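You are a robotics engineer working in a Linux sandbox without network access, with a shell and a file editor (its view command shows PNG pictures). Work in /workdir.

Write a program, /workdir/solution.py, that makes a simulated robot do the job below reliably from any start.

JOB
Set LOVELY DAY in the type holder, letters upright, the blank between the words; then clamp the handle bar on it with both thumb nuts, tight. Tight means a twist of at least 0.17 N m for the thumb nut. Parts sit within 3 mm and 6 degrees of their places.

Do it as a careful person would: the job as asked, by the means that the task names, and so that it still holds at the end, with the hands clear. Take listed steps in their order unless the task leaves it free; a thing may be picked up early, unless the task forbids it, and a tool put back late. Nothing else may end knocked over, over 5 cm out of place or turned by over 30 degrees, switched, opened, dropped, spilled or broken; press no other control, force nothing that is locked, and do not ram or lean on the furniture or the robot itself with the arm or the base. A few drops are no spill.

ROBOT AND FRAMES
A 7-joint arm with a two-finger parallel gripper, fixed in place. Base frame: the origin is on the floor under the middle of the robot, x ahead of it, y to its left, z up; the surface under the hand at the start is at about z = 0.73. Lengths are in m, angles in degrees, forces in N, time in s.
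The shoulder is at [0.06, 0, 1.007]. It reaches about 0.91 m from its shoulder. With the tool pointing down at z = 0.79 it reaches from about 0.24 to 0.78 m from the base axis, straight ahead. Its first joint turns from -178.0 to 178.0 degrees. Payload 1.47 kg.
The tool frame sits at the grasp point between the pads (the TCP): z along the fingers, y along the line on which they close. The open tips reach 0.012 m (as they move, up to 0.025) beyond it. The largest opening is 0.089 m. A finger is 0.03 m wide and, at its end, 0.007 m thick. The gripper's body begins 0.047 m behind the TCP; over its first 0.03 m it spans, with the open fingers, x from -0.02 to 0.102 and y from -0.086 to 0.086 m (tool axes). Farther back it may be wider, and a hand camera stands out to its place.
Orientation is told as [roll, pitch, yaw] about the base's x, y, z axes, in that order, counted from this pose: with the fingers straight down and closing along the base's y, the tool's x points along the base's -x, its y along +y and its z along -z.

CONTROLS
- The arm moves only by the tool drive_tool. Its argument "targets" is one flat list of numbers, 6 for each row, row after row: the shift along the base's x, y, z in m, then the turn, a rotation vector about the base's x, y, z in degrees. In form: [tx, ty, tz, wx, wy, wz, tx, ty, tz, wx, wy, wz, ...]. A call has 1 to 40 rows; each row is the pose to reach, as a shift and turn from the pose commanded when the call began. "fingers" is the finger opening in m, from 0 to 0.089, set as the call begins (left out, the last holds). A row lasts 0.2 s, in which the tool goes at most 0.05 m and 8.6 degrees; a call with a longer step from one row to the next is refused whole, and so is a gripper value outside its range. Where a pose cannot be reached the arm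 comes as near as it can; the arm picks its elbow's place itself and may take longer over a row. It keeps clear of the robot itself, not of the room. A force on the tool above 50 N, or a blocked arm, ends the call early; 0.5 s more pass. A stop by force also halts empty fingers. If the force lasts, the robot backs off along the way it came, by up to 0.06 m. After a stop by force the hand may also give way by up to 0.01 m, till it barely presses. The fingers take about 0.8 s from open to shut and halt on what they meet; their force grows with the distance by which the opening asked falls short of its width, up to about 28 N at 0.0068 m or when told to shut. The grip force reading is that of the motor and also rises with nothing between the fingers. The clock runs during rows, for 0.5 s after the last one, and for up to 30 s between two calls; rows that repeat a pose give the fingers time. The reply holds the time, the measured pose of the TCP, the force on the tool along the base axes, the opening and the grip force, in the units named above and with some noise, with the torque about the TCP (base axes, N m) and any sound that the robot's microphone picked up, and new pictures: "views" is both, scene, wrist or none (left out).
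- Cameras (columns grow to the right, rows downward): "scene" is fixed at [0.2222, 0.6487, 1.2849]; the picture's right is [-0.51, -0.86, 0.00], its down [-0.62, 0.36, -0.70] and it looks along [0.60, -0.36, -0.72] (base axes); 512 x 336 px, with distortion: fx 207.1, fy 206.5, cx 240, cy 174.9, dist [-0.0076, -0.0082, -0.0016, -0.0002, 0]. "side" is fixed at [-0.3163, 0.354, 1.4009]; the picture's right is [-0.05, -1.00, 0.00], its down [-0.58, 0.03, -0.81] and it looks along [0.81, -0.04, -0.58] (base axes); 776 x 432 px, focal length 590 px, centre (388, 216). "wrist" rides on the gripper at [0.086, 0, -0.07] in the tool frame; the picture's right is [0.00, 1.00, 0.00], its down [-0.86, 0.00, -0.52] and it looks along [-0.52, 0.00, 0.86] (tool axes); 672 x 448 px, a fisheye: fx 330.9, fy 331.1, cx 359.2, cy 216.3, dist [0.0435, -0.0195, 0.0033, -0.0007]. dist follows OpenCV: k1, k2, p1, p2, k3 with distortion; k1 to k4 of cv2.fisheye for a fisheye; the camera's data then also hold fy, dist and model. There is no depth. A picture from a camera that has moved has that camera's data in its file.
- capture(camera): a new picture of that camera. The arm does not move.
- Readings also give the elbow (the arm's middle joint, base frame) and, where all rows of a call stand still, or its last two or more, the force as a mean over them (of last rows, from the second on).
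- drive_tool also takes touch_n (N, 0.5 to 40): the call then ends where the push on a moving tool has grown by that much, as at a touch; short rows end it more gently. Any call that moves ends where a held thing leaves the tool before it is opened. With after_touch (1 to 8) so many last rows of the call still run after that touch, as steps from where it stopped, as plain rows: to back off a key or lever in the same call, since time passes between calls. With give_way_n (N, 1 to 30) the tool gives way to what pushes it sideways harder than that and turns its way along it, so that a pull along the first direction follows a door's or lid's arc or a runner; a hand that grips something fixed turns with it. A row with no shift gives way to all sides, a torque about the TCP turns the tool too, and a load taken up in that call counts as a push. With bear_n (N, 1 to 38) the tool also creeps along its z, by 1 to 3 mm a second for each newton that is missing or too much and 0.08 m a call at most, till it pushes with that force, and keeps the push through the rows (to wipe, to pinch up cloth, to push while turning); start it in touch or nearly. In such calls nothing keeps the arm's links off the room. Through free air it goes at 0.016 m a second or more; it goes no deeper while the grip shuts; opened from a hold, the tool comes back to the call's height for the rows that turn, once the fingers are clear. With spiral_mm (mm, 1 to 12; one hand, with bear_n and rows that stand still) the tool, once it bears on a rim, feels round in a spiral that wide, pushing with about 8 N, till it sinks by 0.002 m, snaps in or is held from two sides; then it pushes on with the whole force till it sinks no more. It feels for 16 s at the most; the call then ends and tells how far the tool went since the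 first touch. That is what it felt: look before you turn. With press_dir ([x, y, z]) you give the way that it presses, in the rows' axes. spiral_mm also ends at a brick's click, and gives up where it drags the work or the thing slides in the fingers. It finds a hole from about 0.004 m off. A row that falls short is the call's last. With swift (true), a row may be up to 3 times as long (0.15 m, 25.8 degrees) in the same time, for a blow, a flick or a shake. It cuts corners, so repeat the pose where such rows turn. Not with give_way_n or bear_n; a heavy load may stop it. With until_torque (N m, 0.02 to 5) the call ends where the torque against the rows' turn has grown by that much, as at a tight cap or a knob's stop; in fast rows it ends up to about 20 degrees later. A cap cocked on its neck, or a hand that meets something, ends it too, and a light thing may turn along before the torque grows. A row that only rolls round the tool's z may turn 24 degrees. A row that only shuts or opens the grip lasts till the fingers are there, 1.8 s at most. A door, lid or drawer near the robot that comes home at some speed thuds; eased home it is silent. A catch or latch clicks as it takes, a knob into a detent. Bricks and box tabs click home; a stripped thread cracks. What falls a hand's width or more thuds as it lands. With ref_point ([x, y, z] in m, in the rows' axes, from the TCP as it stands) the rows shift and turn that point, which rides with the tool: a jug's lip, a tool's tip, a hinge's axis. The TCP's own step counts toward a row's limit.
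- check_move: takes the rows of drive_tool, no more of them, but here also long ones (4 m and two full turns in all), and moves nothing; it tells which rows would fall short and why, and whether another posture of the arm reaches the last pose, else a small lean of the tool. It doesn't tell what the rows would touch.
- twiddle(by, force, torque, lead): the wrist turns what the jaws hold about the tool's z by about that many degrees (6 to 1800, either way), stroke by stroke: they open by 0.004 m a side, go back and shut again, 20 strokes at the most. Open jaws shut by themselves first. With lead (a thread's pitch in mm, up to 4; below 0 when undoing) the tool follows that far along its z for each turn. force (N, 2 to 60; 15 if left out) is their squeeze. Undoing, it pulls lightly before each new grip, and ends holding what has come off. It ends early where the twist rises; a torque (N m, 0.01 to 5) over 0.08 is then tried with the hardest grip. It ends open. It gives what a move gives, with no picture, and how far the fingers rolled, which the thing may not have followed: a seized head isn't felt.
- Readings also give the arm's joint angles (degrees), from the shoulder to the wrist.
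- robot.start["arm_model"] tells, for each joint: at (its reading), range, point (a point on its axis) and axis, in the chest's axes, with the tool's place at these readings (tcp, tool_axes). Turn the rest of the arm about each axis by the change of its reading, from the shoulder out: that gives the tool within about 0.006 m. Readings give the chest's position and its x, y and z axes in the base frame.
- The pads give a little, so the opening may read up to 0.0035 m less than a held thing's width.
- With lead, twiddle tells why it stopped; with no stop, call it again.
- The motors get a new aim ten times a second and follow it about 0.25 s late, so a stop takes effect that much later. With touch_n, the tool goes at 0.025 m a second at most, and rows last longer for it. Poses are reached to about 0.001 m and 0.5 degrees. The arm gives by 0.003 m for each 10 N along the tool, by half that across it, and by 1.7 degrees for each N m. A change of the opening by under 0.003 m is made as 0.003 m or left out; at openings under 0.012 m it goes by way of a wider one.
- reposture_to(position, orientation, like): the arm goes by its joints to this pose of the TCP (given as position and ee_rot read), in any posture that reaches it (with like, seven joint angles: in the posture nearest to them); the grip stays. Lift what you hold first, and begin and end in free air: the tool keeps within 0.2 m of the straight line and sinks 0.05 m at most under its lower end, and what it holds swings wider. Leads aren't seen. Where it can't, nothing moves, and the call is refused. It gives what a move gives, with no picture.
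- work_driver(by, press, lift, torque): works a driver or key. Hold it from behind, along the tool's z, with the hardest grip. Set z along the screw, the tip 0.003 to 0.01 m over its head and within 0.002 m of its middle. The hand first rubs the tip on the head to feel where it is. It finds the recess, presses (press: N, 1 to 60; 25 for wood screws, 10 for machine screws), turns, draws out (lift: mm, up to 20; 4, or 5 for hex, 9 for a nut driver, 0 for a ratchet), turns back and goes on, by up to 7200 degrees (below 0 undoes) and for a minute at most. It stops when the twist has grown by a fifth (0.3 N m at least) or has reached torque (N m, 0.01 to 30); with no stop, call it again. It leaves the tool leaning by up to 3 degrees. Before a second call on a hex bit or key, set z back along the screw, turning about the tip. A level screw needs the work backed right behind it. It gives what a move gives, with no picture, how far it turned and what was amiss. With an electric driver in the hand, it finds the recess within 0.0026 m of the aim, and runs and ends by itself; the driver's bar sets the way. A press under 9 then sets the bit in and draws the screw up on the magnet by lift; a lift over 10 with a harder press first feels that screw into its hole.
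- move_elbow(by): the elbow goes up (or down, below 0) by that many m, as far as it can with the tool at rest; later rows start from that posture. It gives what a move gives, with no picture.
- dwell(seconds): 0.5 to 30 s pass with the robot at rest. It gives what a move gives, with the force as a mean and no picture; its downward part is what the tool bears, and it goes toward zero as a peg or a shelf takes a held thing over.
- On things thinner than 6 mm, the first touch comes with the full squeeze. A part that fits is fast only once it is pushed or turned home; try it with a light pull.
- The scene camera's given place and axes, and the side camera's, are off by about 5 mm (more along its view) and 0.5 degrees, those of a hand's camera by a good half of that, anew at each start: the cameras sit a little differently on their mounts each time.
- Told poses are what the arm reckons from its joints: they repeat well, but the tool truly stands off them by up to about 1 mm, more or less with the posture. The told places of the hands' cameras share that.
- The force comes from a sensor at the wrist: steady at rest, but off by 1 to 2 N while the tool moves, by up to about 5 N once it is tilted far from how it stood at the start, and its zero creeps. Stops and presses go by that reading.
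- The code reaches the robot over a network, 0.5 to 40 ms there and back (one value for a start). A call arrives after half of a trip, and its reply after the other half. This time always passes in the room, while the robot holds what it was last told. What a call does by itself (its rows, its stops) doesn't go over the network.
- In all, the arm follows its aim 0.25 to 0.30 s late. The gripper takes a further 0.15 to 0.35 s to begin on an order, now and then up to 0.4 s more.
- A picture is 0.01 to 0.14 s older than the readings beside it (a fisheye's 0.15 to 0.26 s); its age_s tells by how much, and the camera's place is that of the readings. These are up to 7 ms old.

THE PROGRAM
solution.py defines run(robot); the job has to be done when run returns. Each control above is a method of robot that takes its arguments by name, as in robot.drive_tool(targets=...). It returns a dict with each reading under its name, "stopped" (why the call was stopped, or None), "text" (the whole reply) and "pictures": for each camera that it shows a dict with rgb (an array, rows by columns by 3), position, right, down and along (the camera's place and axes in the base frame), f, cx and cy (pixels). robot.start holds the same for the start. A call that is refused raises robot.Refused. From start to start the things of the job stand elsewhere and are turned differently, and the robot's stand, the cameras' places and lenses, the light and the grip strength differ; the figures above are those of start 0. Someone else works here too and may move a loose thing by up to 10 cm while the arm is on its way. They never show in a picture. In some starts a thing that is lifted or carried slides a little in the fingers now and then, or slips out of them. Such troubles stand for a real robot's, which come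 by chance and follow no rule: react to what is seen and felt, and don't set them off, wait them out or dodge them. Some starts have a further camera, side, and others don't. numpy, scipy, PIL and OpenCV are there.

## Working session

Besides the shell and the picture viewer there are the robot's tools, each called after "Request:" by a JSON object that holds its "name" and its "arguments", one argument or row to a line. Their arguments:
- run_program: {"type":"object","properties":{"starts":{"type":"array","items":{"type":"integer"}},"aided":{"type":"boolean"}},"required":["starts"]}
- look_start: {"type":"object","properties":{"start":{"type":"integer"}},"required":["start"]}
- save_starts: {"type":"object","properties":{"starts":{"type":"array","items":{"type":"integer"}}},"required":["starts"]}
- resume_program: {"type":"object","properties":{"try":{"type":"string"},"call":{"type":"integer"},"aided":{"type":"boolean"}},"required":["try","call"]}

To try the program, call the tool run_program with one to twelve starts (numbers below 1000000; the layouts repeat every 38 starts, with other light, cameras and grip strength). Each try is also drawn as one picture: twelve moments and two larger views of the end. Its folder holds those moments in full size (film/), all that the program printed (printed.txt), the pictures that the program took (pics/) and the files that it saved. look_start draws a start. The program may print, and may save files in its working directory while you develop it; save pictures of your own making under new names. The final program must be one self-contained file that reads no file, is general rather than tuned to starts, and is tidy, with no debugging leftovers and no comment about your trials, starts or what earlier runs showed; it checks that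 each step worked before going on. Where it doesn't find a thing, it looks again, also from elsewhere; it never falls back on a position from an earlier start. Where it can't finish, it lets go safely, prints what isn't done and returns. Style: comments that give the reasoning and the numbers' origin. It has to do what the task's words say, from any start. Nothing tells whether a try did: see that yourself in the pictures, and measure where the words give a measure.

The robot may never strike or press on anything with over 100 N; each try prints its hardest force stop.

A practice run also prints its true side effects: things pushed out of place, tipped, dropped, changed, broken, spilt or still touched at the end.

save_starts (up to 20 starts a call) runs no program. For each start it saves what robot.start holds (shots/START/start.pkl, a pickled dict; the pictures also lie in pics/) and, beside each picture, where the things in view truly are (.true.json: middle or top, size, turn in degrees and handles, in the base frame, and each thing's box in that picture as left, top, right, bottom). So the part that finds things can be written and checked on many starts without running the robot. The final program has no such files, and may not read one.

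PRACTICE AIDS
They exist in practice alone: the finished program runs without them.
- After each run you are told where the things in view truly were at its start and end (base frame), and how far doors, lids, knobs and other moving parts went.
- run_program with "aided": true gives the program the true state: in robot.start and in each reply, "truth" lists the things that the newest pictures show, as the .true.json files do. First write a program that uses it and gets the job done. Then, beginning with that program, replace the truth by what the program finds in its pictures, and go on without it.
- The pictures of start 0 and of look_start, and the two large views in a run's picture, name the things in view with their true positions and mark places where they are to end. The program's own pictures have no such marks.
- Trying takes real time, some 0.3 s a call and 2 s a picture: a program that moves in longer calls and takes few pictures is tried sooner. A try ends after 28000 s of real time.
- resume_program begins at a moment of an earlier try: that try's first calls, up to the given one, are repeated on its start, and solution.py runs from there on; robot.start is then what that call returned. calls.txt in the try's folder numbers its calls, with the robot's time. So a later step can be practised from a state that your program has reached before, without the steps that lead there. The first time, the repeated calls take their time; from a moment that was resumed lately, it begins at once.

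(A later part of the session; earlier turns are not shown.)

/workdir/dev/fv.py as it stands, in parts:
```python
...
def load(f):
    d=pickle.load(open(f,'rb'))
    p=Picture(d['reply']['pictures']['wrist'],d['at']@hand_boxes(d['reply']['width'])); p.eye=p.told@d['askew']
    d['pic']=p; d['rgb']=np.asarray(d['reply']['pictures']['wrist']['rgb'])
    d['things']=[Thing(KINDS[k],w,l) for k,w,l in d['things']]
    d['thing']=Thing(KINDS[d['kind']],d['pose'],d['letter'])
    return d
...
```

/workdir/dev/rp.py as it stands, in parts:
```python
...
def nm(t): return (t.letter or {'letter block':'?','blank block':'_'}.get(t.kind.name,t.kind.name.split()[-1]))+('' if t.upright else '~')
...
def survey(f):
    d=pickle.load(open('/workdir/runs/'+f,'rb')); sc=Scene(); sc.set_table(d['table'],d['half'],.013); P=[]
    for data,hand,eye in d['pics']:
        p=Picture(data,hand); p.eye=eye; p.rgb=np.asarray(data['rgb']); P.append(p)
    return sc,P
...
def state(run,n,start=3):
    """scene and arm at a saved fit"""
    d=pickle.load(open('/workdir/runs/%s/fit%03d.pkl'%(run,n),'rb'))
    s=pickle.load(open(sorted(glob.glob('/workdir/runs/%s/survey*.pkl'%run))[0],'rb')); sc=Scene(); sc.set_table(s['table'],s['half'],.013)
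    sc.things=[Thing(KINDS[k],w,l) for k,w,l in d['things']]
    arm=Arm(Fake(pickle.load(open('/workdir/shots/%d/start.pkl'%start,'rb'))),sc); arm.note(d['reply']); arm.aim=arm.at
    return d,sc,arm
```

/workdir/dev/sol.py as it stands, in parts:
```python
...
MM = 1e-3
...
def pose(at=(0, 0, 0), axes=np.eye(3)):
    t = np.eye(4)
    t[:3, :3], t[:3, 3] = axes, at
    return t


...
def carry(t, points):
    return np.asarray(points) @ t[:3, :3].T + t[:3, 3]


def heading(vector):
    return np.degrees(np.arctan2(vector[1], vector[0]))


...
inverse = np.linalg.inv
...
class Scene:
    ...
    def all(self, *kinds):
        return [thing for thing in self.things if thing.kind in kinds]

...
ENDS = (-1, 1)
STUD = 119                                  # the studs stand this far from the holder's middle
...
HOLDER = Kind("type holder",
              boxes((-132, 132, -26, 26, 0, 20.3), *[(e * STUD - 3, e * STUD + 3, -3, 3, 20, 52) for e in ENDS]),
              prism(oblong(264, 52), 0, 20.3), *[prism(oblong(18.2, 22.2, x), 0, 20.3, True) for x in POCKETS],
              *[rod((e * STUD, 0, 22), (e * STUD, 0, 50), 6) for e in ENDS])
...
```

```bash
cd /workdir; export OMP_NUM_THREADS=1 OPENBLAS_NUM_THREADS=1; cat dev/parts/65_plan.py; sed -n 1,100p dev/parts/50_parts.py
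```

```text
# ---------------------------------------------------------------- choosing grasps and moves

Grasp = namedtuple("Grasp", "cost grip width")      # grip: the thing's pose in the tool frame
Goal = namedtuple("Goal", "cost pose")
Move = namedtuple("Move", "cost thing grasp goal")
SLACK = 8 * MM                                      # the least that the fingers open beyond a thing's width


def holds(thing):
    """How the pads can close on a thing: the line they close on, the width there, a cost, and points to cover."""
    x, y, z = thing.pose[:3, :3].T
    if thing.kind is NUT:
        wheel = carry(thing.pose, np.outer(np.linspace(-3, 8.5, 5), Z * MM))
        lines = spin(2, np.arange(0, 180, 15)) @ X if abs(z[2]) > 0.99 else [y]
        return [(line, 24 * MM, 0, wheel) for line in lines]
    if thing.kind is BAR:                           # the grip is round, so the hand may lean away from the wall
        middle = (thing.pose @ GRIP)[None, :3, 3]
        return [(y * c + z * s, 18 * MM, 8 * abs(s), middle) for c, s, _ in spin(2, [0, 18, -18, 36, -36]) @ X]
    body = carry(thing.solids[0], list(itertools.product(np.linspace(-1, 1, 7), repeat=3)))
    return [(y, 20 * MM, 0, body), (x, 16 * MM, 0.5, body), (z, np.ptp(body @ z), 3, body)]


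def grasp_at(thing, line, points, tilt, offset, bite):
    """The tool's pose with the tips a bite (mm) past the nearest of the points, and shifted aside by an offset."""
    down = unit(line[2] * line - Z)
    along = Rotation.from_rotvec(tilt * line, degrees=True).apply(down)
    aside = np.cross(line, along)
    tips = (points @ along).min() + bite * MM
    middle = points[points @ along < tips].mean(0)
    return pose(middle + (tips - TIPS - middle @ along) * along + offset * MM * aside, np.c_[aside, line, along])


def grasps(thing):
    """All ways to take a thing. Tilts of 36 and 54 degrees add up to the quarter turn that stands a thing up.

    A finger is twice as wide as a block, so offsets keep it off the next block.
    """
    offsets, bites = (0,) if thing.kind is BAR else (0, 6, -6), (11, 7.5)
    if not thing.upright:                           # the tips' corners leave little choice over the table
        offsets, bites = range(-9, 10, 3), (11, 9, 7, 5)
    found = []
    for (line, width, cost, points), side, tilt, offset, bite in itertools.product(
            holds(thing), (1, -1), (0, 12, -12, 24, -24, 36, -36, 45, -45, 54, -54), offsets, bites):
        if abs(line[2]) < 0.6:
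            tool = grasp_at(thing, side * line, points, tilt, offset, bite)
            found.append(Grasp(cost + (tilt / 20) ** 2 + abs(offset) / 20 + (11 - bite) / 2,
                               inverse(tool) @ thing.pose, width))
    return sorted(found, key=lambda grasp: grasp.cost)


class Planner:
    """Finds moves whose poses are in reach and whose ways down are clear. Costs count about 1 for each
    drawback of the size of a 20 degree tilt."""

    def __init__(self, scene, arm):
        self.scene, self.arm = scene, arm
        self.dice, self.whim = np.random.default_rng(0), 0      # after a mishap, chance varies the choice

    def effort(self, tool, width, solids, load=boxes(), slack=SLACK):
        """The cost of coming straight down to a pose and of gripping there; inf if blocked or out of reach."""
        opening = width + slack
        hand = tool @ hand_boxes(opening, width)
        to_wall = clearance(hand, self.scene.wall)
        if -extent(hand, -Z) < TABLE + 1.5 * MM or to_wall < 5 * MM:
            return np.inf
        gap = clearance(np.concatenate([raised(hand, h * MM) for h in (0, 15, 35)]), solids)
        if gap < 1.2 * MM:
            return np.inf
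        q, strain = self.arm.kinematics.solve(tool)
        if q is None or clearance(self.arm.body(q, opening)[-2:], np.concatenate([solids, self.scene.wall])) < 5 * MM:
            return np.inf
        strain = max(strain, self.arm.kinematics.solve(self.arm.above(tool, load))[1])
        return strain + max(0, 1.5 - gap / (3 * MM)) + max(0, 2 - to_wall / (15 * MM))

    def placing(self, kind, grasp, goals, solids, limit=np.inf):
        """The cheapest of some goals for a thing in a grasp, with its cost; None if all cost more than a limit."""
        best = None
        for goal in goals:
            if goal.cost < limit:
                tool = goal.pose @ inverse(grasp.grip)
                cost = goal.cost + 4 * (1 + tool[2, 2]) + self.effort(tool, grasp.width, solids, grasp.grip @ kind.solids)
                if cost < limit:
                    best, limit = Goal(cost, goal.pose), cost
        return best

    def direct(self, thing, goals, but=()):
        """The cheapest move that takes a thing to one of some goals in one go, or None."""
        solids, best = self.scene.solids(but=(thing, *but)), Move(np.inf, None, None, None)
        others = self.scene.solids(but=(thing, *but, *self.scene.all(HOLDER)))
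        goals = [goal for goal in goals if clearance(goal.pose @ thing.kind.solids, others) > -2 * MM]
        for grasp in grasps(thing):
            if grasp.cost > best.cost:
                break
            fitting = [goal for goal in goals if (goal.pose @ inverse(grasp.grip))[2, 2] < -0.5]
            if fitting:
                cost = grasp.cost + self.whim * self.dice.random()
                cost += self.effort(thing.pose @ inverse(grasp.grip), grasp.width, solids)
                goal = cost < best.cost and self.placing(thing.kind, grasp, fitting, solids, best.cost - cost)
                if goal:
                    best = Move(cost + goal.cost, thing, grasp, goal.pose)
        return best if best.thing else None

    def parking(self, thing, attitude=np.eye(3), spots=3):
        """Poses on the table in an attitude, at the few spots that are most open and in easy reach."""
        scene, solids = self.scene, self.scene.solids(but=(thing,))
        rests = pose(axes=attitude) @ thing.kind.solids
        radius = max(extent(rests, X), extent(rests, Y))
        choice = []
        for point in table_grid(scene, 30 * MM, 0, -0.06).reshape(-1, 3):
            reach = (point - self.arm.kinematics.shoulder)[:2]
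            if 0.3 < np.linalg.norm(reach) < 0.62 and abs(heading(reach)) < 95:
                speck = pose(point + 12 * MM * Z) @ boxes((-1, 1, -1, 1, -1, 1))
                room = min(clearance(speck, solids[1:]), clearance(speck, scene.wall) - 0.06, radius + 0.1)
                choice.append((np.linalg.norm(point - thing.at) - 20 * room + self.whim * self.dice.random() / 5, *point))
        goals, taken = [], []
        for _, *point in sorted(choice):
            if len(taken) < spots and all(np.linalg.norm(np.subtract(point, other)) > 0.05 for other in taken):
                poses = [pose(point + extent(rests, -Z) * Z, spin(2, yaw) @ attitude) for yaw in range(0, 360, 30)]
                poses = [p for p in poses if clearance(p @ thing.kind.solids, solids[1:]) > 15 * MM
                         and scene.has_room(p @ thing.kind.solids)]
                goals += [Goal(len(taken) / 2, p) for p in poses]
                taken += [point] if poses else []
        return goals

    def toward(self, thing, goals, but=()):
        """The first move toward some goals, by way of the table where it takes more than one grasp.

        Without goals, the thing is to stand upright in the open. None if there is no way.
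        """
        move = goals and thing.upright and self.direct(thing, goals, but)
        if move:
            return move
        standing = self.parking(thing)
        if thing.kind is NUT and not thing.upright:         # a short drop lets the tilted fingers take more of it
            standing += [Goal(cost + 1, raised(where, 3 * MM)) for cost, where in standing]
        if thing.kind is BLANK:
            standing += [Goal(cost, where @ turned(0, 180)) for cost, where in standing]
        sides = [] if thing.kind is BAR else [spin(axis, turn) for axis in (0, 1) for turn in (90, -90)]
        lying = [goal for side in sides if not thing.upright for goal in self.parking(thing, side, 1)]
        for stops, onward in ((standing, goals), (lying, standing)):
            for _ in range(6):
                move = self.direct(thing, stops, but)
                if not move:
                    break
                if not onward or self.direct(Thing(thing.kind, move.goal), onward, (thing, *but)):
                    return move
                stops = [goal for goal in stops if np.linalg.norm(turn_between(goal.pose, move.goal)) > 40]
        return None

    def next_move(self, choices, goals, keep):
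        """The next move for the handiest of some things, or else one that takes something out of its way."""
        for plan in (lambda t: goals and t.upright and self.direct(t, goals), lambda t: self.toward(t, goals)):
            moves = [move for move in map(plan, choices) if move]
            if moves:
                return min(moves, key=lambda move: move.cost)
        thing = choices[0]
        ends = np.concatenate([thing.solids] + [goal.pose @ thing.kind.solids for goal in goals[:1]])
        near = sorted((t for t in self.scene.all(LETTER, BLANK, NUT, BAR) if t is not thing and t not in keep),
                      key=lambda t: clearance(t.solids, ends))[:4]
        for crowd in [[t] for t in near] + [near]:
            if self.toward(thing, goals, crowd):
                for other in crowd:
                    move = self.toward(other, [])
                    if move:
                        return move
        raise Trouble(f"no way was found to move the {thing.kind.name}")

    def stroke(self, nut, home):
        """The tool's pose in the middle of the longest stroke that turns a nut on its stud, and its half angle.

        The bar's post stands 19 mm from the stud, so a long stroke needs the fingers set off or leaning away.
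        """
        solids, step, best = self.scene.solids(but=(nut,)), 7.5, (0, None)
        nut = Thing(NUT, home)                              # there is least room at the end of the thread
        wheel = holds(nut)[0][3]
        for tilt, offset in itertools.product((0, 20, -20, 36, -36, 50, -50), (9, -9)):
            tools = [grasp_at(nut, line, wheel, tilt, offset, 10) for line in spin(2, np.arange(0, 360, step)) @ X]
            efforts = np.array([self.effort(tool, 24 * MM, solids) for tool in tools])
            # A stroke is driven by rows, so it must neither change the posture nor near the last joint's stop.
            joints = np.array([self.arm.kinematics.solve(tool)[0] or np.full(7, 999) for tool in tools])
            efforts[(abs(joints - np.roll(joints, 1, 0)).max(1) > 20) | (abs(joints[:, 6]) > 158)] = np.inf
            for count in range(13, int(best[0]), -1):
                worst = np.max([np.roll(efforts, -k) for k in range(count)], 0)
                if worst.min() < 8:
                    first = tools[worst.argmin()]
                    best = count, about(nut.at, (count - 1) * step / 2) @ first
                    break
            if best[0] >= 10:
                break
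        if best[0] < 5:
            raise Trouble("there is no room to turn a thumb nut")
        return best[1], (best[0] - 1) * step / 2


# ---------------------------------------------------------------- the parts
# Sizes are in mm, measured in pictures. A part's origin is its middle, or for the long parts the middle of its foot.

def line(a, b, faces=(Z, -Z), radius=0):
    """An edge as rows of point, direction, the normals of the faces that meet in it, and a rod's radius."""
    a, b = np.multiply([a, b], MM)
    length = np.linalg.norm(b - a)
    count = int(np.sqrt(length / MM) * 1.2) + 1
    return np.array([[*(a + k * (b - a)), *unit(b - a), *faces[0], *faces[1], radius * MM]
                     for k in (np.arange(count) + 0.5) / count])


def prism(corners, foot, top, rim_only=False):
    """Edges of an upright prism, from its corners in counter-clockwise order."""
    corners = np.c_[corners, np.zeros(len(corners))]
    nexts = np.roll(corners, -1, 0)
    out = unit(np.cross(nexts - corners, Z))
    edges = [line(a + top * Z, b + top * Z, (Z, Z if rim_only else n)) for a, b, n in zip(corners, nexts, out)]
    if not rim_only:
        edges += [line(a + foot * Z, b + foot * Z, (-Z, n)) for a, b, n in zip(corners, nexts, out)]
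        if len(corners) == 4:
            edges += [line(a + foot * Z, a + top * Z, n) for a, *n in zip(corners, out, np.roll(out, 1, 0))]
    return np.vstack(edges)


def oblong(length, width, x=0):
    return np.array([(-1, -1), (1, -1), (1, 1), (-1, 1)]) * [length / 2, width / 2] + [x, 0]


def circle(diameter, x=0, sides=16):
    return spin(2, np.arange(sides) * 360 / sides)[:, :2, 0] * diameter / 2 + [x, 0]


def rod(a, b, diameter):
    return np.vstack([line(a, b, radius=side * diameter / 2) for side in (1, -1)])


def placed(where, edges):
    vectors = edges[:, :12].reshape(-1, 4, 3) @ where[:3, :3].T
    vectors[:, 0] += where[:3, 3]
    return np.c_[vectors.reshape(-1, 12), edges[:, 12]]


class Kind:
    """The first of the solids is the body. The others hide little: they are thin or, like the bar's plate, clear."""

    def __init__(self, name, solids, *edges):
        self.name, self.solids, self.edges = name, solids, np.vstack(edges)


ENDS = (-1, 1)
STUD = 119                                  # the studs stand this far from the holder's middle
TYPE_HEIGHT = 34.5                          # the top of a block that is seated in its pocket
MOUNTED = 35                                # height of the bar's plate when it lies on the letters
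POCKETS = np.arange(-90, 91, 20)
TALL = 33.5                                 # a letter block: 30 of wood on 3.5 of rubber
LETTER = Kind("letter block", boxes((-8, 8, -10, 10, -TALL / 2, TALL / 2)),
              prism(oblong(16, 20), TALL / 2 - 30, TALL / 2))
BLANK = Kind("blank block", boxes((-8, 8, -10, 10, -15, 15)), prism(oblong(16, 20), -15, 15))
NUT = Kind("thumb nut", boxes((-12, 12, -12, 12, -3.2, 8.5), (-6, 6, -6, 6, -8.5, -3.2)),       # a wheel on a hub
           prism(circle(24.7), -3.2, 8.5), rod((0, 0, -3.2), (0, 0, 8.5), 24.7),
           prism(circle(6.8, sides=8), 0, 8.5, True), prism(circle(12, sides=8), -8.5, -8.5)[16:])
HOLDER = Kind("type holder",
              boxes((-132, 132, -26, 26, 0, 20.3), *[(e * STUD - 3, e * STUD + 3, -3, 3, 20, 52) for e in ENDS]),
              prism(oblong(264, 52), 0, 20.3), *[prism(oblong(18.2, 22.2, x), 0, 20.3, True) for x in POCKETS],
              *[rod((e * STUD, 0, 22), (e * STUD, 0, 50), 6) for e in ENDS])
GRIP = pose((0, 0, 45.7 * MM))              # the middle of the bar's grip
BAR = Kind("handle bar",
           boxes((-51, 51, -9, 9, 37, 55), (-132, 132, -13, 13, 0, 8), (-103, 103, -3, 3, 8, 49)),
           prism(oblong(264, 26), 0, 7.5, True), rod((-51, 0, 45.7), (51, 0, 45.7), 18),
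           placed(GRIP @ turned(1, 90), prism(circle(18, sides=8), -51, 51)),
           *[edges for e in ENDS for edges in (
               prism(circle(7.4, e * STUD, 8), 0, 7.5, True), rod((e * 53, 0, 45.7), (e * 92, 0, 45.7), 5),
               rod((e * 100, 0, 10), (e * 100, 0, 38), 5))])
REST = Kind("type rest", boxes((-80, 80, -85, 85, 0, 18)), prism(oblong(160, 170), 0, 18))
NUT_BLOCK = Kind("nut block",
                 boxes((-65, 65, -25, 25, 0, 12), *[(e * 35 - 3, e * 35 + 3, -3, 3, 12, 22) for e in ENDS]),
                 prism(oblong(130, 50), 0, 12))


class Thing:
    def __init__(self, kind, where, letter=None):
        self.kind, self.pose, self.letter = kind, where, letter

    @property
    def solids(self):
        return self.pose @ self.kind.solids

    @property
    def at(self):
        return self.pose[:3, 3]

    @property
    def upright(self):
        return self.pose[2, 2] > np.cos(np.radians(6))


def bodies(things):
    return np.reshape([thing.solids[0] for thing in things], (-1, 4, 4))
```

```bash
cd /workdir; export OMP_NUM_THREADS=1 OPENBLAS_NUM_THREADS=1; cat > dev/t4.py <<'E'
from rp import *
d,sc,arm=state('046_start190',2)
print(arm.kinematics.limits.T)
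print('half',sc.half*1e3, 'wall y', sc.half[1]*1e3+15)
for t in sc.things: print(nm(t),carry(inverse(sc.table),t.at)*1e3,'%.0f'%heading(t.pose[:3,0]@sc.table[:3,:3]))
h=sc.all(HOLDER)[0]
print(carry(inverse(sc.table)@h.pose,np.outer(ENDS,STUD*MM*X))*1e3, carry(inverse(sc.table),arm.kinematics.shoulder)*1e3)
sc,P=survey('046_start189/survey001.pkl')
print(heading(sc.table[:3,1]),sc.table[:3,3]@sc.table[:3,1]+sc.half[1],sc.half,json.load(open('walls.json'))['37'])
print(inverse(P[0].told)@P[0].eye*1e3)
W=Image.new('RGB',(336*5,224*3))
for i,p in enumerate(P): W.paste(Image.fromarray(np.uint8(p.rgb)).resize((336,224)),(336*(i%5),224*(i//5)))
W.save('/tmp/a.png')
E
cd dev; python3 t4.py; cat q7.py
```

```text
[[-175. -116. -175.   -3. -175.  -95. -175.]
 [ 175.  118.  175.  181.  175.  178.  175.]]
half [543.53 210.74] wall y 225.74053645133972
holder [  7.56 173.08   0.  ] 5
rest [-194.58   -8.81    0.  ] -0
block [280.18  -8.9    0.  ] 90
bar [ 60.36 105.92   0.  ] -0
L [87.68 15.09 16.75] 127
O [ 82.22 -33.33  16.75] 8
Y [38.99  9.09 16.75] 158
Y [-198.83 -133.22   16.75] 126
V [-140.1  -136.92   16.75] -36
D [-199.96  132.08   16.75] 133
E [150.72 -67.78  16.75] -28
A [-15.34 -31.04  16.75] -79
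L [-306.12   16.47   16.75] 86
nut [327.98  86.74   8.5 ] -122
nut [172.53  54.92   8.5 ] -37
_ [ -27.87 -153.72   13.7 ] -106
[[-111.05  163.38    0.  ]
 [ 126.16  182.79    0.  ]] [ -14.83 -532.09  277.  ]
-1.0525063947802313e-14 0.6829998940229416 [0.29 0.21] [0, 0.6775873759036655]
[[ 999.98    1.18    5.43    1.61]
 [  -1.19 1000.      2.05   -0.69]
 [  -5.42   -2.06  999.98   -4.6 ]
 [   0.      0.      0.   1000.  ]]
from q1 import *
def one(a):
    shift,turn=a
    sc,arm=world(0); h=sc.all(HOLDER)[0]
    if h.pose[:3,1]@h.at<0: h.pose=h.pose@turned(2,180)
    h.pose=pose(-shift*MM*sc.table[:3,1])@about(h.at,turn)@h.pose
    sc.things=[h,Thing(BAR,raised(h.pose,MOUNTED*MM))]+sc.all(REST,NUT_BLOCK)
    pl=Planner(sc,arm); out='%d %.1f'%a
    for e in ENDS:
        nut=Thing(NUT,h.pose@pose((e*STUD*MM,0,51.3*MM)))
        try:
            t,half=pl.stroke(nut,nut.pose); out+=' | wall %.0f tilt %.0f half %.0f'%(clearance(pose(nut.at)@boxes((0,.01,0,.01,0,.01)),sc.wall)*1e3,np.degrees(np.arccos(-t[2,2]-1e-9)),half)
        except Trouble: out+=' | none'
    return out
with mp.Pool(2) as p:
    for r in p.imap(one,[(s,t) for s in (25,30,35,40,45,50,70) for t in (0,-4.6)]): print(r,flush=True)
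```

View /tmp/a.png

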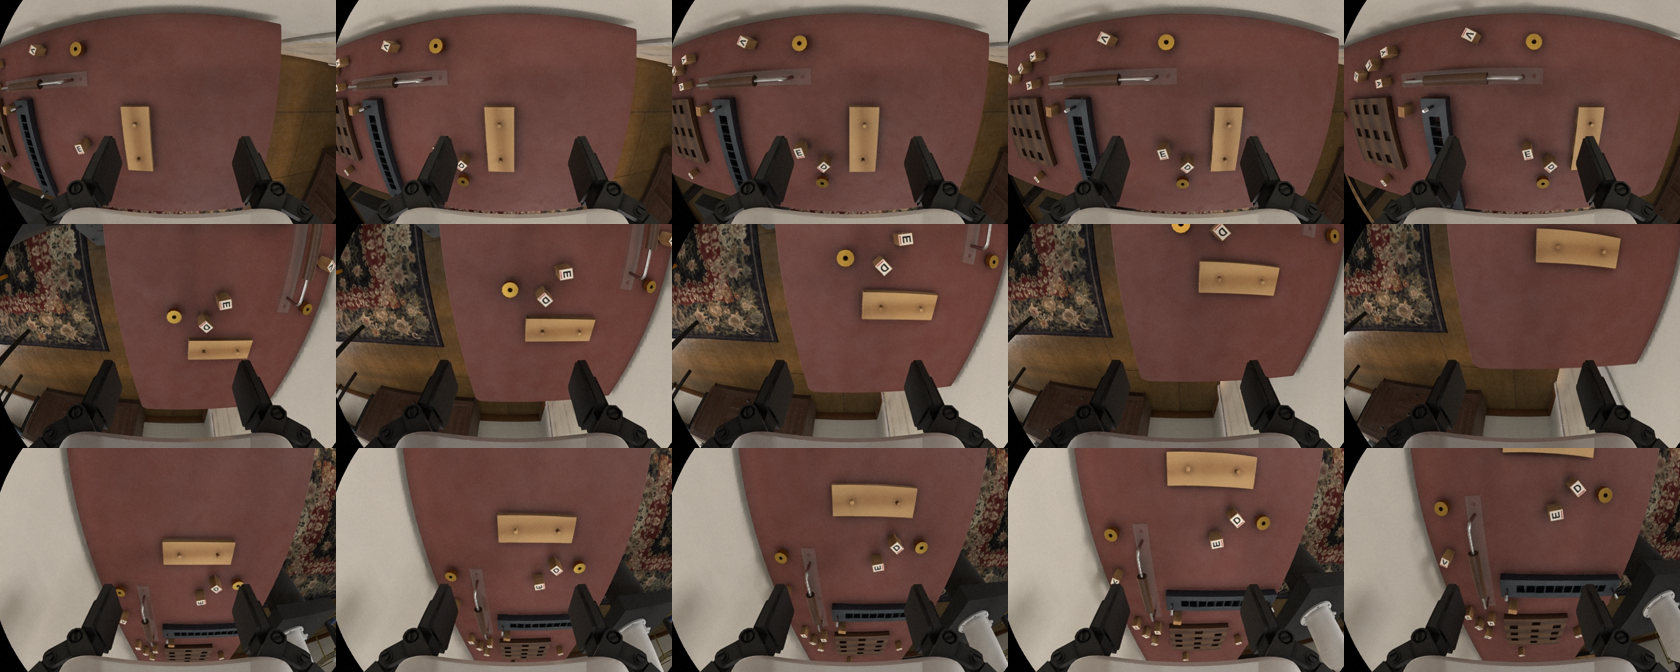

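```bash
cd /workdir; export OMP_NUM_THREADS=1 OPENBLAS_NUM_THREADS=1; cat dev/parts/55_fit.py; sed -n 100,142p dev/parts/50_parts.py; cat dev/edit.py dev/build.sh; ls shots | tr '\n' ' '; ls runs/*/start.pkl | wc -l; ls runs/*/pics/000_wrist.png | sed 's/.*start//; s/\/.*//' | sort -nu | wc -l; grep -n "half\|set_table" dev/parts/*.py dev/*.py | grep -v "^dev/sol.py" | grep -v "80_job" | cut -c1-140 | head -50
```

```text
# ---------------------------------------------------------------- fitting a part to pictures

def spread_out(poses, points):
    """Points of a part for each of many poses."""
    return points @ poses[:, :3, :3].swapaxes(1, 2) + poses[:, None, :3, 3]


def edge_match(edges, poses, picture):
    """For each pose, the mean contrast (0 to 1) across those edges of a part that face the camera."""
    point, along, face, other_face, radius = np.split(edges, [3, 6, 9, 12], axis=1)
    eye = np.einsum("kji,kj->ki", poses[:, :3, :3], picture.eye[:3, 3] - poses[:, :3, 3])
    view = eye[:, None] - point
    facing = np.maximum((view * face).sum(2), (view * other_face).sum(2)) > 0
    point = point + radius * unit(np.cross(along, view)) if radius.any() else point
    uv = picture.project(spread_out(poses, point))
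    u, v = unit(picture.project(spread_out(poses, point + along * MM)) - uv).transpose(2, 0, 1)
    contrast = np.sqrt(abs((lookup(picture.edges, uv) * np.dstack([u * u, u * v, v * v])).sum(2)))
    contrast /= contrast + 0.15             # a glaring edge is not to outweigh all the faint ones
    return (contrast * facing).sum(1) / (facing.sum(1) + 1)


def label_match(letter, poses, picture):
    return pattern(picture.sample(picture.ink, spread_out(poses, FACE))) @ label_pattern(letter, FACE)


def label_shows(where, picture, solids=boxes()):
    face = carry(where, np.c_[oblong(13, 17), np.full(4, TALL / 2 + 1)] * MM)
    return unit(picture.eye[:3, 3] - face[0]) @ where[:3, 2] > 0.4 and picture.sees(face, solids).all()


def climb(score, start, spread, axes=np.eye(3), rounds=12):
    """The best pose near start, and its score, by a random search that narrows round its best tries.

    The spread gives the doubt about the shifts along three axes (mm) and the turns about them.
    """
    def poses(steps):
        steps = steps * spread
        out = np.tile(start, (len(steps), 1, 1))
        out[:, :3, :3] = Rotation.from_rotvec(steps[:, 3:] @ axes.T, degrees=True).as_matrix() @ start[:3, :3]
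        out[:, :3, 3] += steps[:, :3] @ axes.T * MM
        return out
    dice, mean, scatter = np.random.default_rng(0), np.zeros(6), np.eye(6)
    for _ in range(rounds):
        steps = dice.multivariate_normal(np.zeros(6), scatter, 16 * np.count_nonzero(spread))
        best = steps[np.argsort(-score(poses(mean + steps)))[:len(steps) // 6]]
        mean, scatter = mean + best.mean(0), 0.25 * scatter + 0.75 * best.T @ best / len(best)
    found = poses(mean[None])
    return found[0], score(found)[0]


def matcher(thing, pictures, solids=boxes(), most=5):
    """A score for poses of a thing near its present one, from the pictures that show most of it."""
    views = []
    for picture in pictures:
        if thing.letter and label_shows(thing.pose, picture, solids):
            views.append((3 * picture.detail(thing.at), picture, None))
        else:
            seen = picture.sees(carry(thing.pose, thing.kind.edges[:, :3]), solids)
            views.append((seen.mean() * picture.detail(thing.at) * (seen.mean() > 0.15), picture, seen))
    views = [view for view in sorted(views, key=lambda view: -view[0])[:most] if view[0] > 0]

    def score(poses):
        total = np.zeros(len(poses))
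        for weight, picture, seen in views:
            total += weight * (label_match(thing.letter, poses, picture) if seen is None
                               else edge_match(thing.kind.edges[seen], poses, picture))
        return total / (sum(view[0] for view in views) or 1)
    return score




def arc(x, y, rx, ry, first, last):
    return [(x + rx * c, y + ry * s) for c, s in spin(2, np.linspace(first, last, 16))[:, :2, 0]]


# The labels' type: height of the letter, width of its strokes, and the strokes, about the label's middle.
STROKES = {
    "L": (12, 2.3, [[(-2.9, 9), (-2.9, -4.05), (3.7, -4.05)]]),
    "O": (10.4, 1.8, [arc(0, 1.05, 3.9, 4.15, 0, 360)]),
    "V": (10.7, 2.1, [[(-4.4, 7.4), (0, -4), (4.4, 7.4)]]),
    "E": (10.7, 1.9, [[(3.5, 5.45), (-3.1, 5.45), (-3.1, -3.45), (3.7, -3.45)], [(-3.1, 1.1), (3.2, 1.1)]]),
    "Y": (10.7, 2.1, [[(-4.3, 7.4), (0, 0.6), (4.3, 7.4)], [(0, 0.6), (0, -6)]]),
    "D": (10, 1.9, [[(-0.2, 5.15), (-3.1, 5.15), (-3.1, -3.15)] + arc(-0.2, 1, 3.9, 4.15, -90, 90)]),
    "A": (10.1, 2.0, [[(-4.3, -5), (0, 5.8), (4.3, -5)], [(-2.3, -0.7), (2.3, -0.7)]]),
}


def draw_label(height, stroke, lines):
    """The white label with its letter and the line under it, on a dark ground, at 10 pixels to the mm."""
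    def pixels(points):
        return np.int32(np.round(np.add(points, 13) * 10))
    mm = np.arange(261) / 10 - 13
    ink = cv2.polylines(np.zeros((261, 261), np.uint8), [pixels(p) for p in lines], False, 1, int(stroke * 10))
    ink[abs(mm - 1) > height / 2] = 0
    cv2.rectangle(ink, pixels((-5.6, -7.9)), pixels((5.6, -6.9)), 1, -1)
    paper = np.outer(abs(mm) < 9.5, abs(mm) < 7.5)
    return cv2.GaussianBlur(np.float32(paper & (ink == 0)), (0, 0), 4.5)


LABELS = {letter: draw_label(*design) for letter, design in STROKES.items()}
FACE = lattice(np.linspace(-8.4, 8.4, 22), np.linspace(-10.2, 10.2, 27), TALL / 2).reshape(-1, 3) * MM


def pattern(values):
    """Values without their mean and scale: the dot product of two patterns is their correlation."""
    return unit(values - values.mean(-1, keepdims=True))


def label_pattern(letter, points):
    return pattern(lookup(LABELS[letter], points[..., :2] / (1.012 * MM) * 10 + 130))    # the print is 1.2 % larger


def sub(p,a,b):
    p='/workdir/dev/parts/'+[f for f in __import__('os').listdir('/workdir/dev/parts') if f.startswith(str(p))][0]
    s=open(p).read(); assert s.count(a)==1,(p,s.count(a),a); open(p,'w').write(s.replace(a,b))
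def cut(p,a,b,new):
    p='/workdir/dev/parts/'+[f for f in __import__('os').listdir('/workdir/dev/parts') if f.startswith(str(p))][0]
    s=open(p).read(); i=s.index(a); j=s.index(b,i+1) if b else len(s); open(p,'w').write(s[:i]+new+s[j:])
#!/bin/sh
cd /workdir/dev; cat parts/*.py > sol.py
0 1 10 11 12 13 14 15 16 17 18 19 2 20 21 22 23 24 25 26 27 28 29 3 30 31 32 33 34 35 36 37 4 5 6 7 8 9 56
78
dev/parts/40_table.py:9:    """The table's top round some points: a pose (x along it, y toward the wall), half length and half width."""
dev/parts/40_table.py:31:    def set_table(self, table, half, wall_gap):
dev/parts/40_table.py:32:        self.table, self.half = table, half
dev/parts/40_table.py:33:        x, y = half / MM
dev/parts/40_table.py:51:        return all(extent(solids, side * axis) < half - 25 * MM
dev/parts/40_table.py:52:                   for axis, half in zip((X, Y), self.half) for side in (1, -1))
dev/parts/60_survey.py:4:    x, y = scene.half + margin
dev/parts/60_survey.py:22:    return (abs(behind[..., 0]) < scene.half[0]) & (behind[..., 1] > -scene.half[1])
dev/parts/65_plan.py:169:        """The tool's pose in the middle of the longest stroke that turns a nut on its stud, and its half angle.
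dev/parts/70_job.py:49:        scene.set_table(*guess_table(self.first), wall_gap=-10 * MM)
dev/parts/70_job.py:52:        scene.set_table(*guess_table(self.first + [p for p in more if p]), wall_gap=-10 * MM)
dev/parts/70_job.py:56:        table, (length, width) = self.scene.table, self.scene.half
dev/parts/70_job.py:79:                scene.set_table(*table_round(grid[top]), wall_gap=13 * MM)      # measured: 15 to 17 mm
dev/fv.py:13:def crop(d,centre,half,scale,overlays=(),gamma=0.6):
dev/fv.py:14:    p=d['pic']; u,v=p.project(np.array(centre)); x0,y0=int(u-half[0]),int(v-half[1])
dev/fv.py:16:    im=cv2.warpAffine((255*(d['rgb'][...,::-1]/255.)**gamma).astype(np.uint8),M,(int(2*half[0]*scale),int(2*half[1]*scale)),fla
dev/p10.py:3:    d,sc,P,L=cal(s); tb,half,ws=pickle.load(open('cache/big%d.pkl'%s,'rb')); sc.set_table(tb,half,.014)
dev/p13.py:24:    g=table_grid(sc,.002,0,.06); sc.set_table(*table_round(g[largest_patch(vote(P,masks_of(P,'table'),g)>.5)]),.013)
dev/p13.py:26:    pickle.dump((A,sc.table,sc.half,[(t.kind.name,t.pose,t.letter) for t in things]),open('cache/all%d.pkl'%s,'wb'))
dev/p14.py:12:        d,sc,P=prep(s); A,tb,half,_=pickle.load(open('cache/all%d.pkl'%s,'rb')); sc.set_table(tb,half,.013)
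dev/p2.py:4:    d=load(s); sc=Scene(); sc.set_table(*d['table'],-.01)
dev/p8.py:9:    tb,half=pose((*centre,TABLE),spin(2,angle)),np.sort(size)[::-1]/2
dev/p8.py:10:    out+=' n %.2f back %.4f half %s'%(heading(tb[:3,1]),tb[:3,1]@tb[:3,3]+half[1],half*1e3)
dev/p8.py:11:    sc.set_table(tb,half,.008); th_=[]
dev/p8.py:18:    pickle.dump((tb,half,[t.pose for t in th_]),open('cache/big%d.pkl'%s,'wb'))
dev/q1.py:13:        A,tb,half,T=pickle.load(open('/workdir/dev/cache/all%d.pkl'%f[0],'rb')); sc.set_table(tb,half,.013); sc.things=[Thing(K
dev/q1.py:15:        tb,half=guess_table([Picture(p) for p in st['pictures'].values()]); n,b=W[str(l)]; b=round((b+.02)/.05)*.05-.016
dev/q1.py:16:        R=spin(2,n-90); sc.set_table(pose(R@[(R.T@tb[:3,3])[0],b-.21,TABLE],R),np.array([.542,.21]),.013); L=list('AYELDOYVL')
dev/q1.py:53:            tool,half=pl.stroke(n,n.pose)
dev/q1.py:54:            if half<45 or tool[2,2]>-.99: out+=' stroke(%.0f,%.0f)'%(np.degrees(np.arccos(-tool[2,2]-1e-9)),half)
dev/q5.py:5:    print(l,'holder',h.at*1e3,'yaw',heading(h.pose[:3,0]),'table',heading(sc.table[:3,0]),sc.table[:3,3]*1e3,sc.half*1e3)
dev/q5.py:8:        print('   stud',p*1e3,'to wall',(sc.half[1]+.015-q[1])*1e3,'r',np.hypot(p[0]-.06,p[1]))
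dev/q7.py:12:            t,half=pl.stroke(nut,nut.pose); out+=' | wall %.0f tilt %.0f half %.0f'%(clearance(pose(nut.at)@boxes((0,.01,0,.01,
dev/resume.py:17:    s=pickle.load(open(sorted(glob.glob(R+'survey*.pkl'))[0],'rb')); job.scene.set_table(s['table'],s['half'],.013)
dev/rp.py:18:    A,tb,half,T=pickle.load(open('/workdir/dev/cache/all%d.pkl'%f,'rb')); sc=Scene(); sc.set_table(tb,half,.013); return sc
dev/rp.py:22:    d=pickle.load(open('/workdir/runs/'+f,'rb')); sc=Scene(); sc.set_table(d['table'],d['half'],.013); P=[]
dev/rp.py:32:    s=pickle.load(open(sorted(glob.glob('/workdir/runs/%s/survey*.pkl'%run))[0],'rb')); sc=Scene(); sc.set_table(s['table'],s['
dev/t1.py:6:    n=t[:3,1]; print('normal %.1f back edge %.3f half'%(heading(n),t[:3,3]@n+h[1]),h)
dev/t3.py:4:    A,tb,half,T=pickle.load(open(f,'rb')); H.append(half*2)
dev/t4.py:4:print('half',sc.half*1e3, 'wall y', sc.half[1]*1e3+15)
dev/t4.py:9:print(heading(sc.table[:3,1]),sc.table[:3,3]@sc.table[:3,1]+sc.half[1],sc.half,json.load(open('walls.json'))['37'])
dev/trace.py:82:        if keep: pickle.dump(dict(table=scene.table,half=scene.half,pics=[(p.data,p.hand,p.eye) for p in pictures]),open('su
dev/trace.py:91:    wrapm(S.Planner,'stroke',lambda s,r,c,*a:say('   stroke tilt %.0f half %.0f'%(tilt(r[0]),r[1])))
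```

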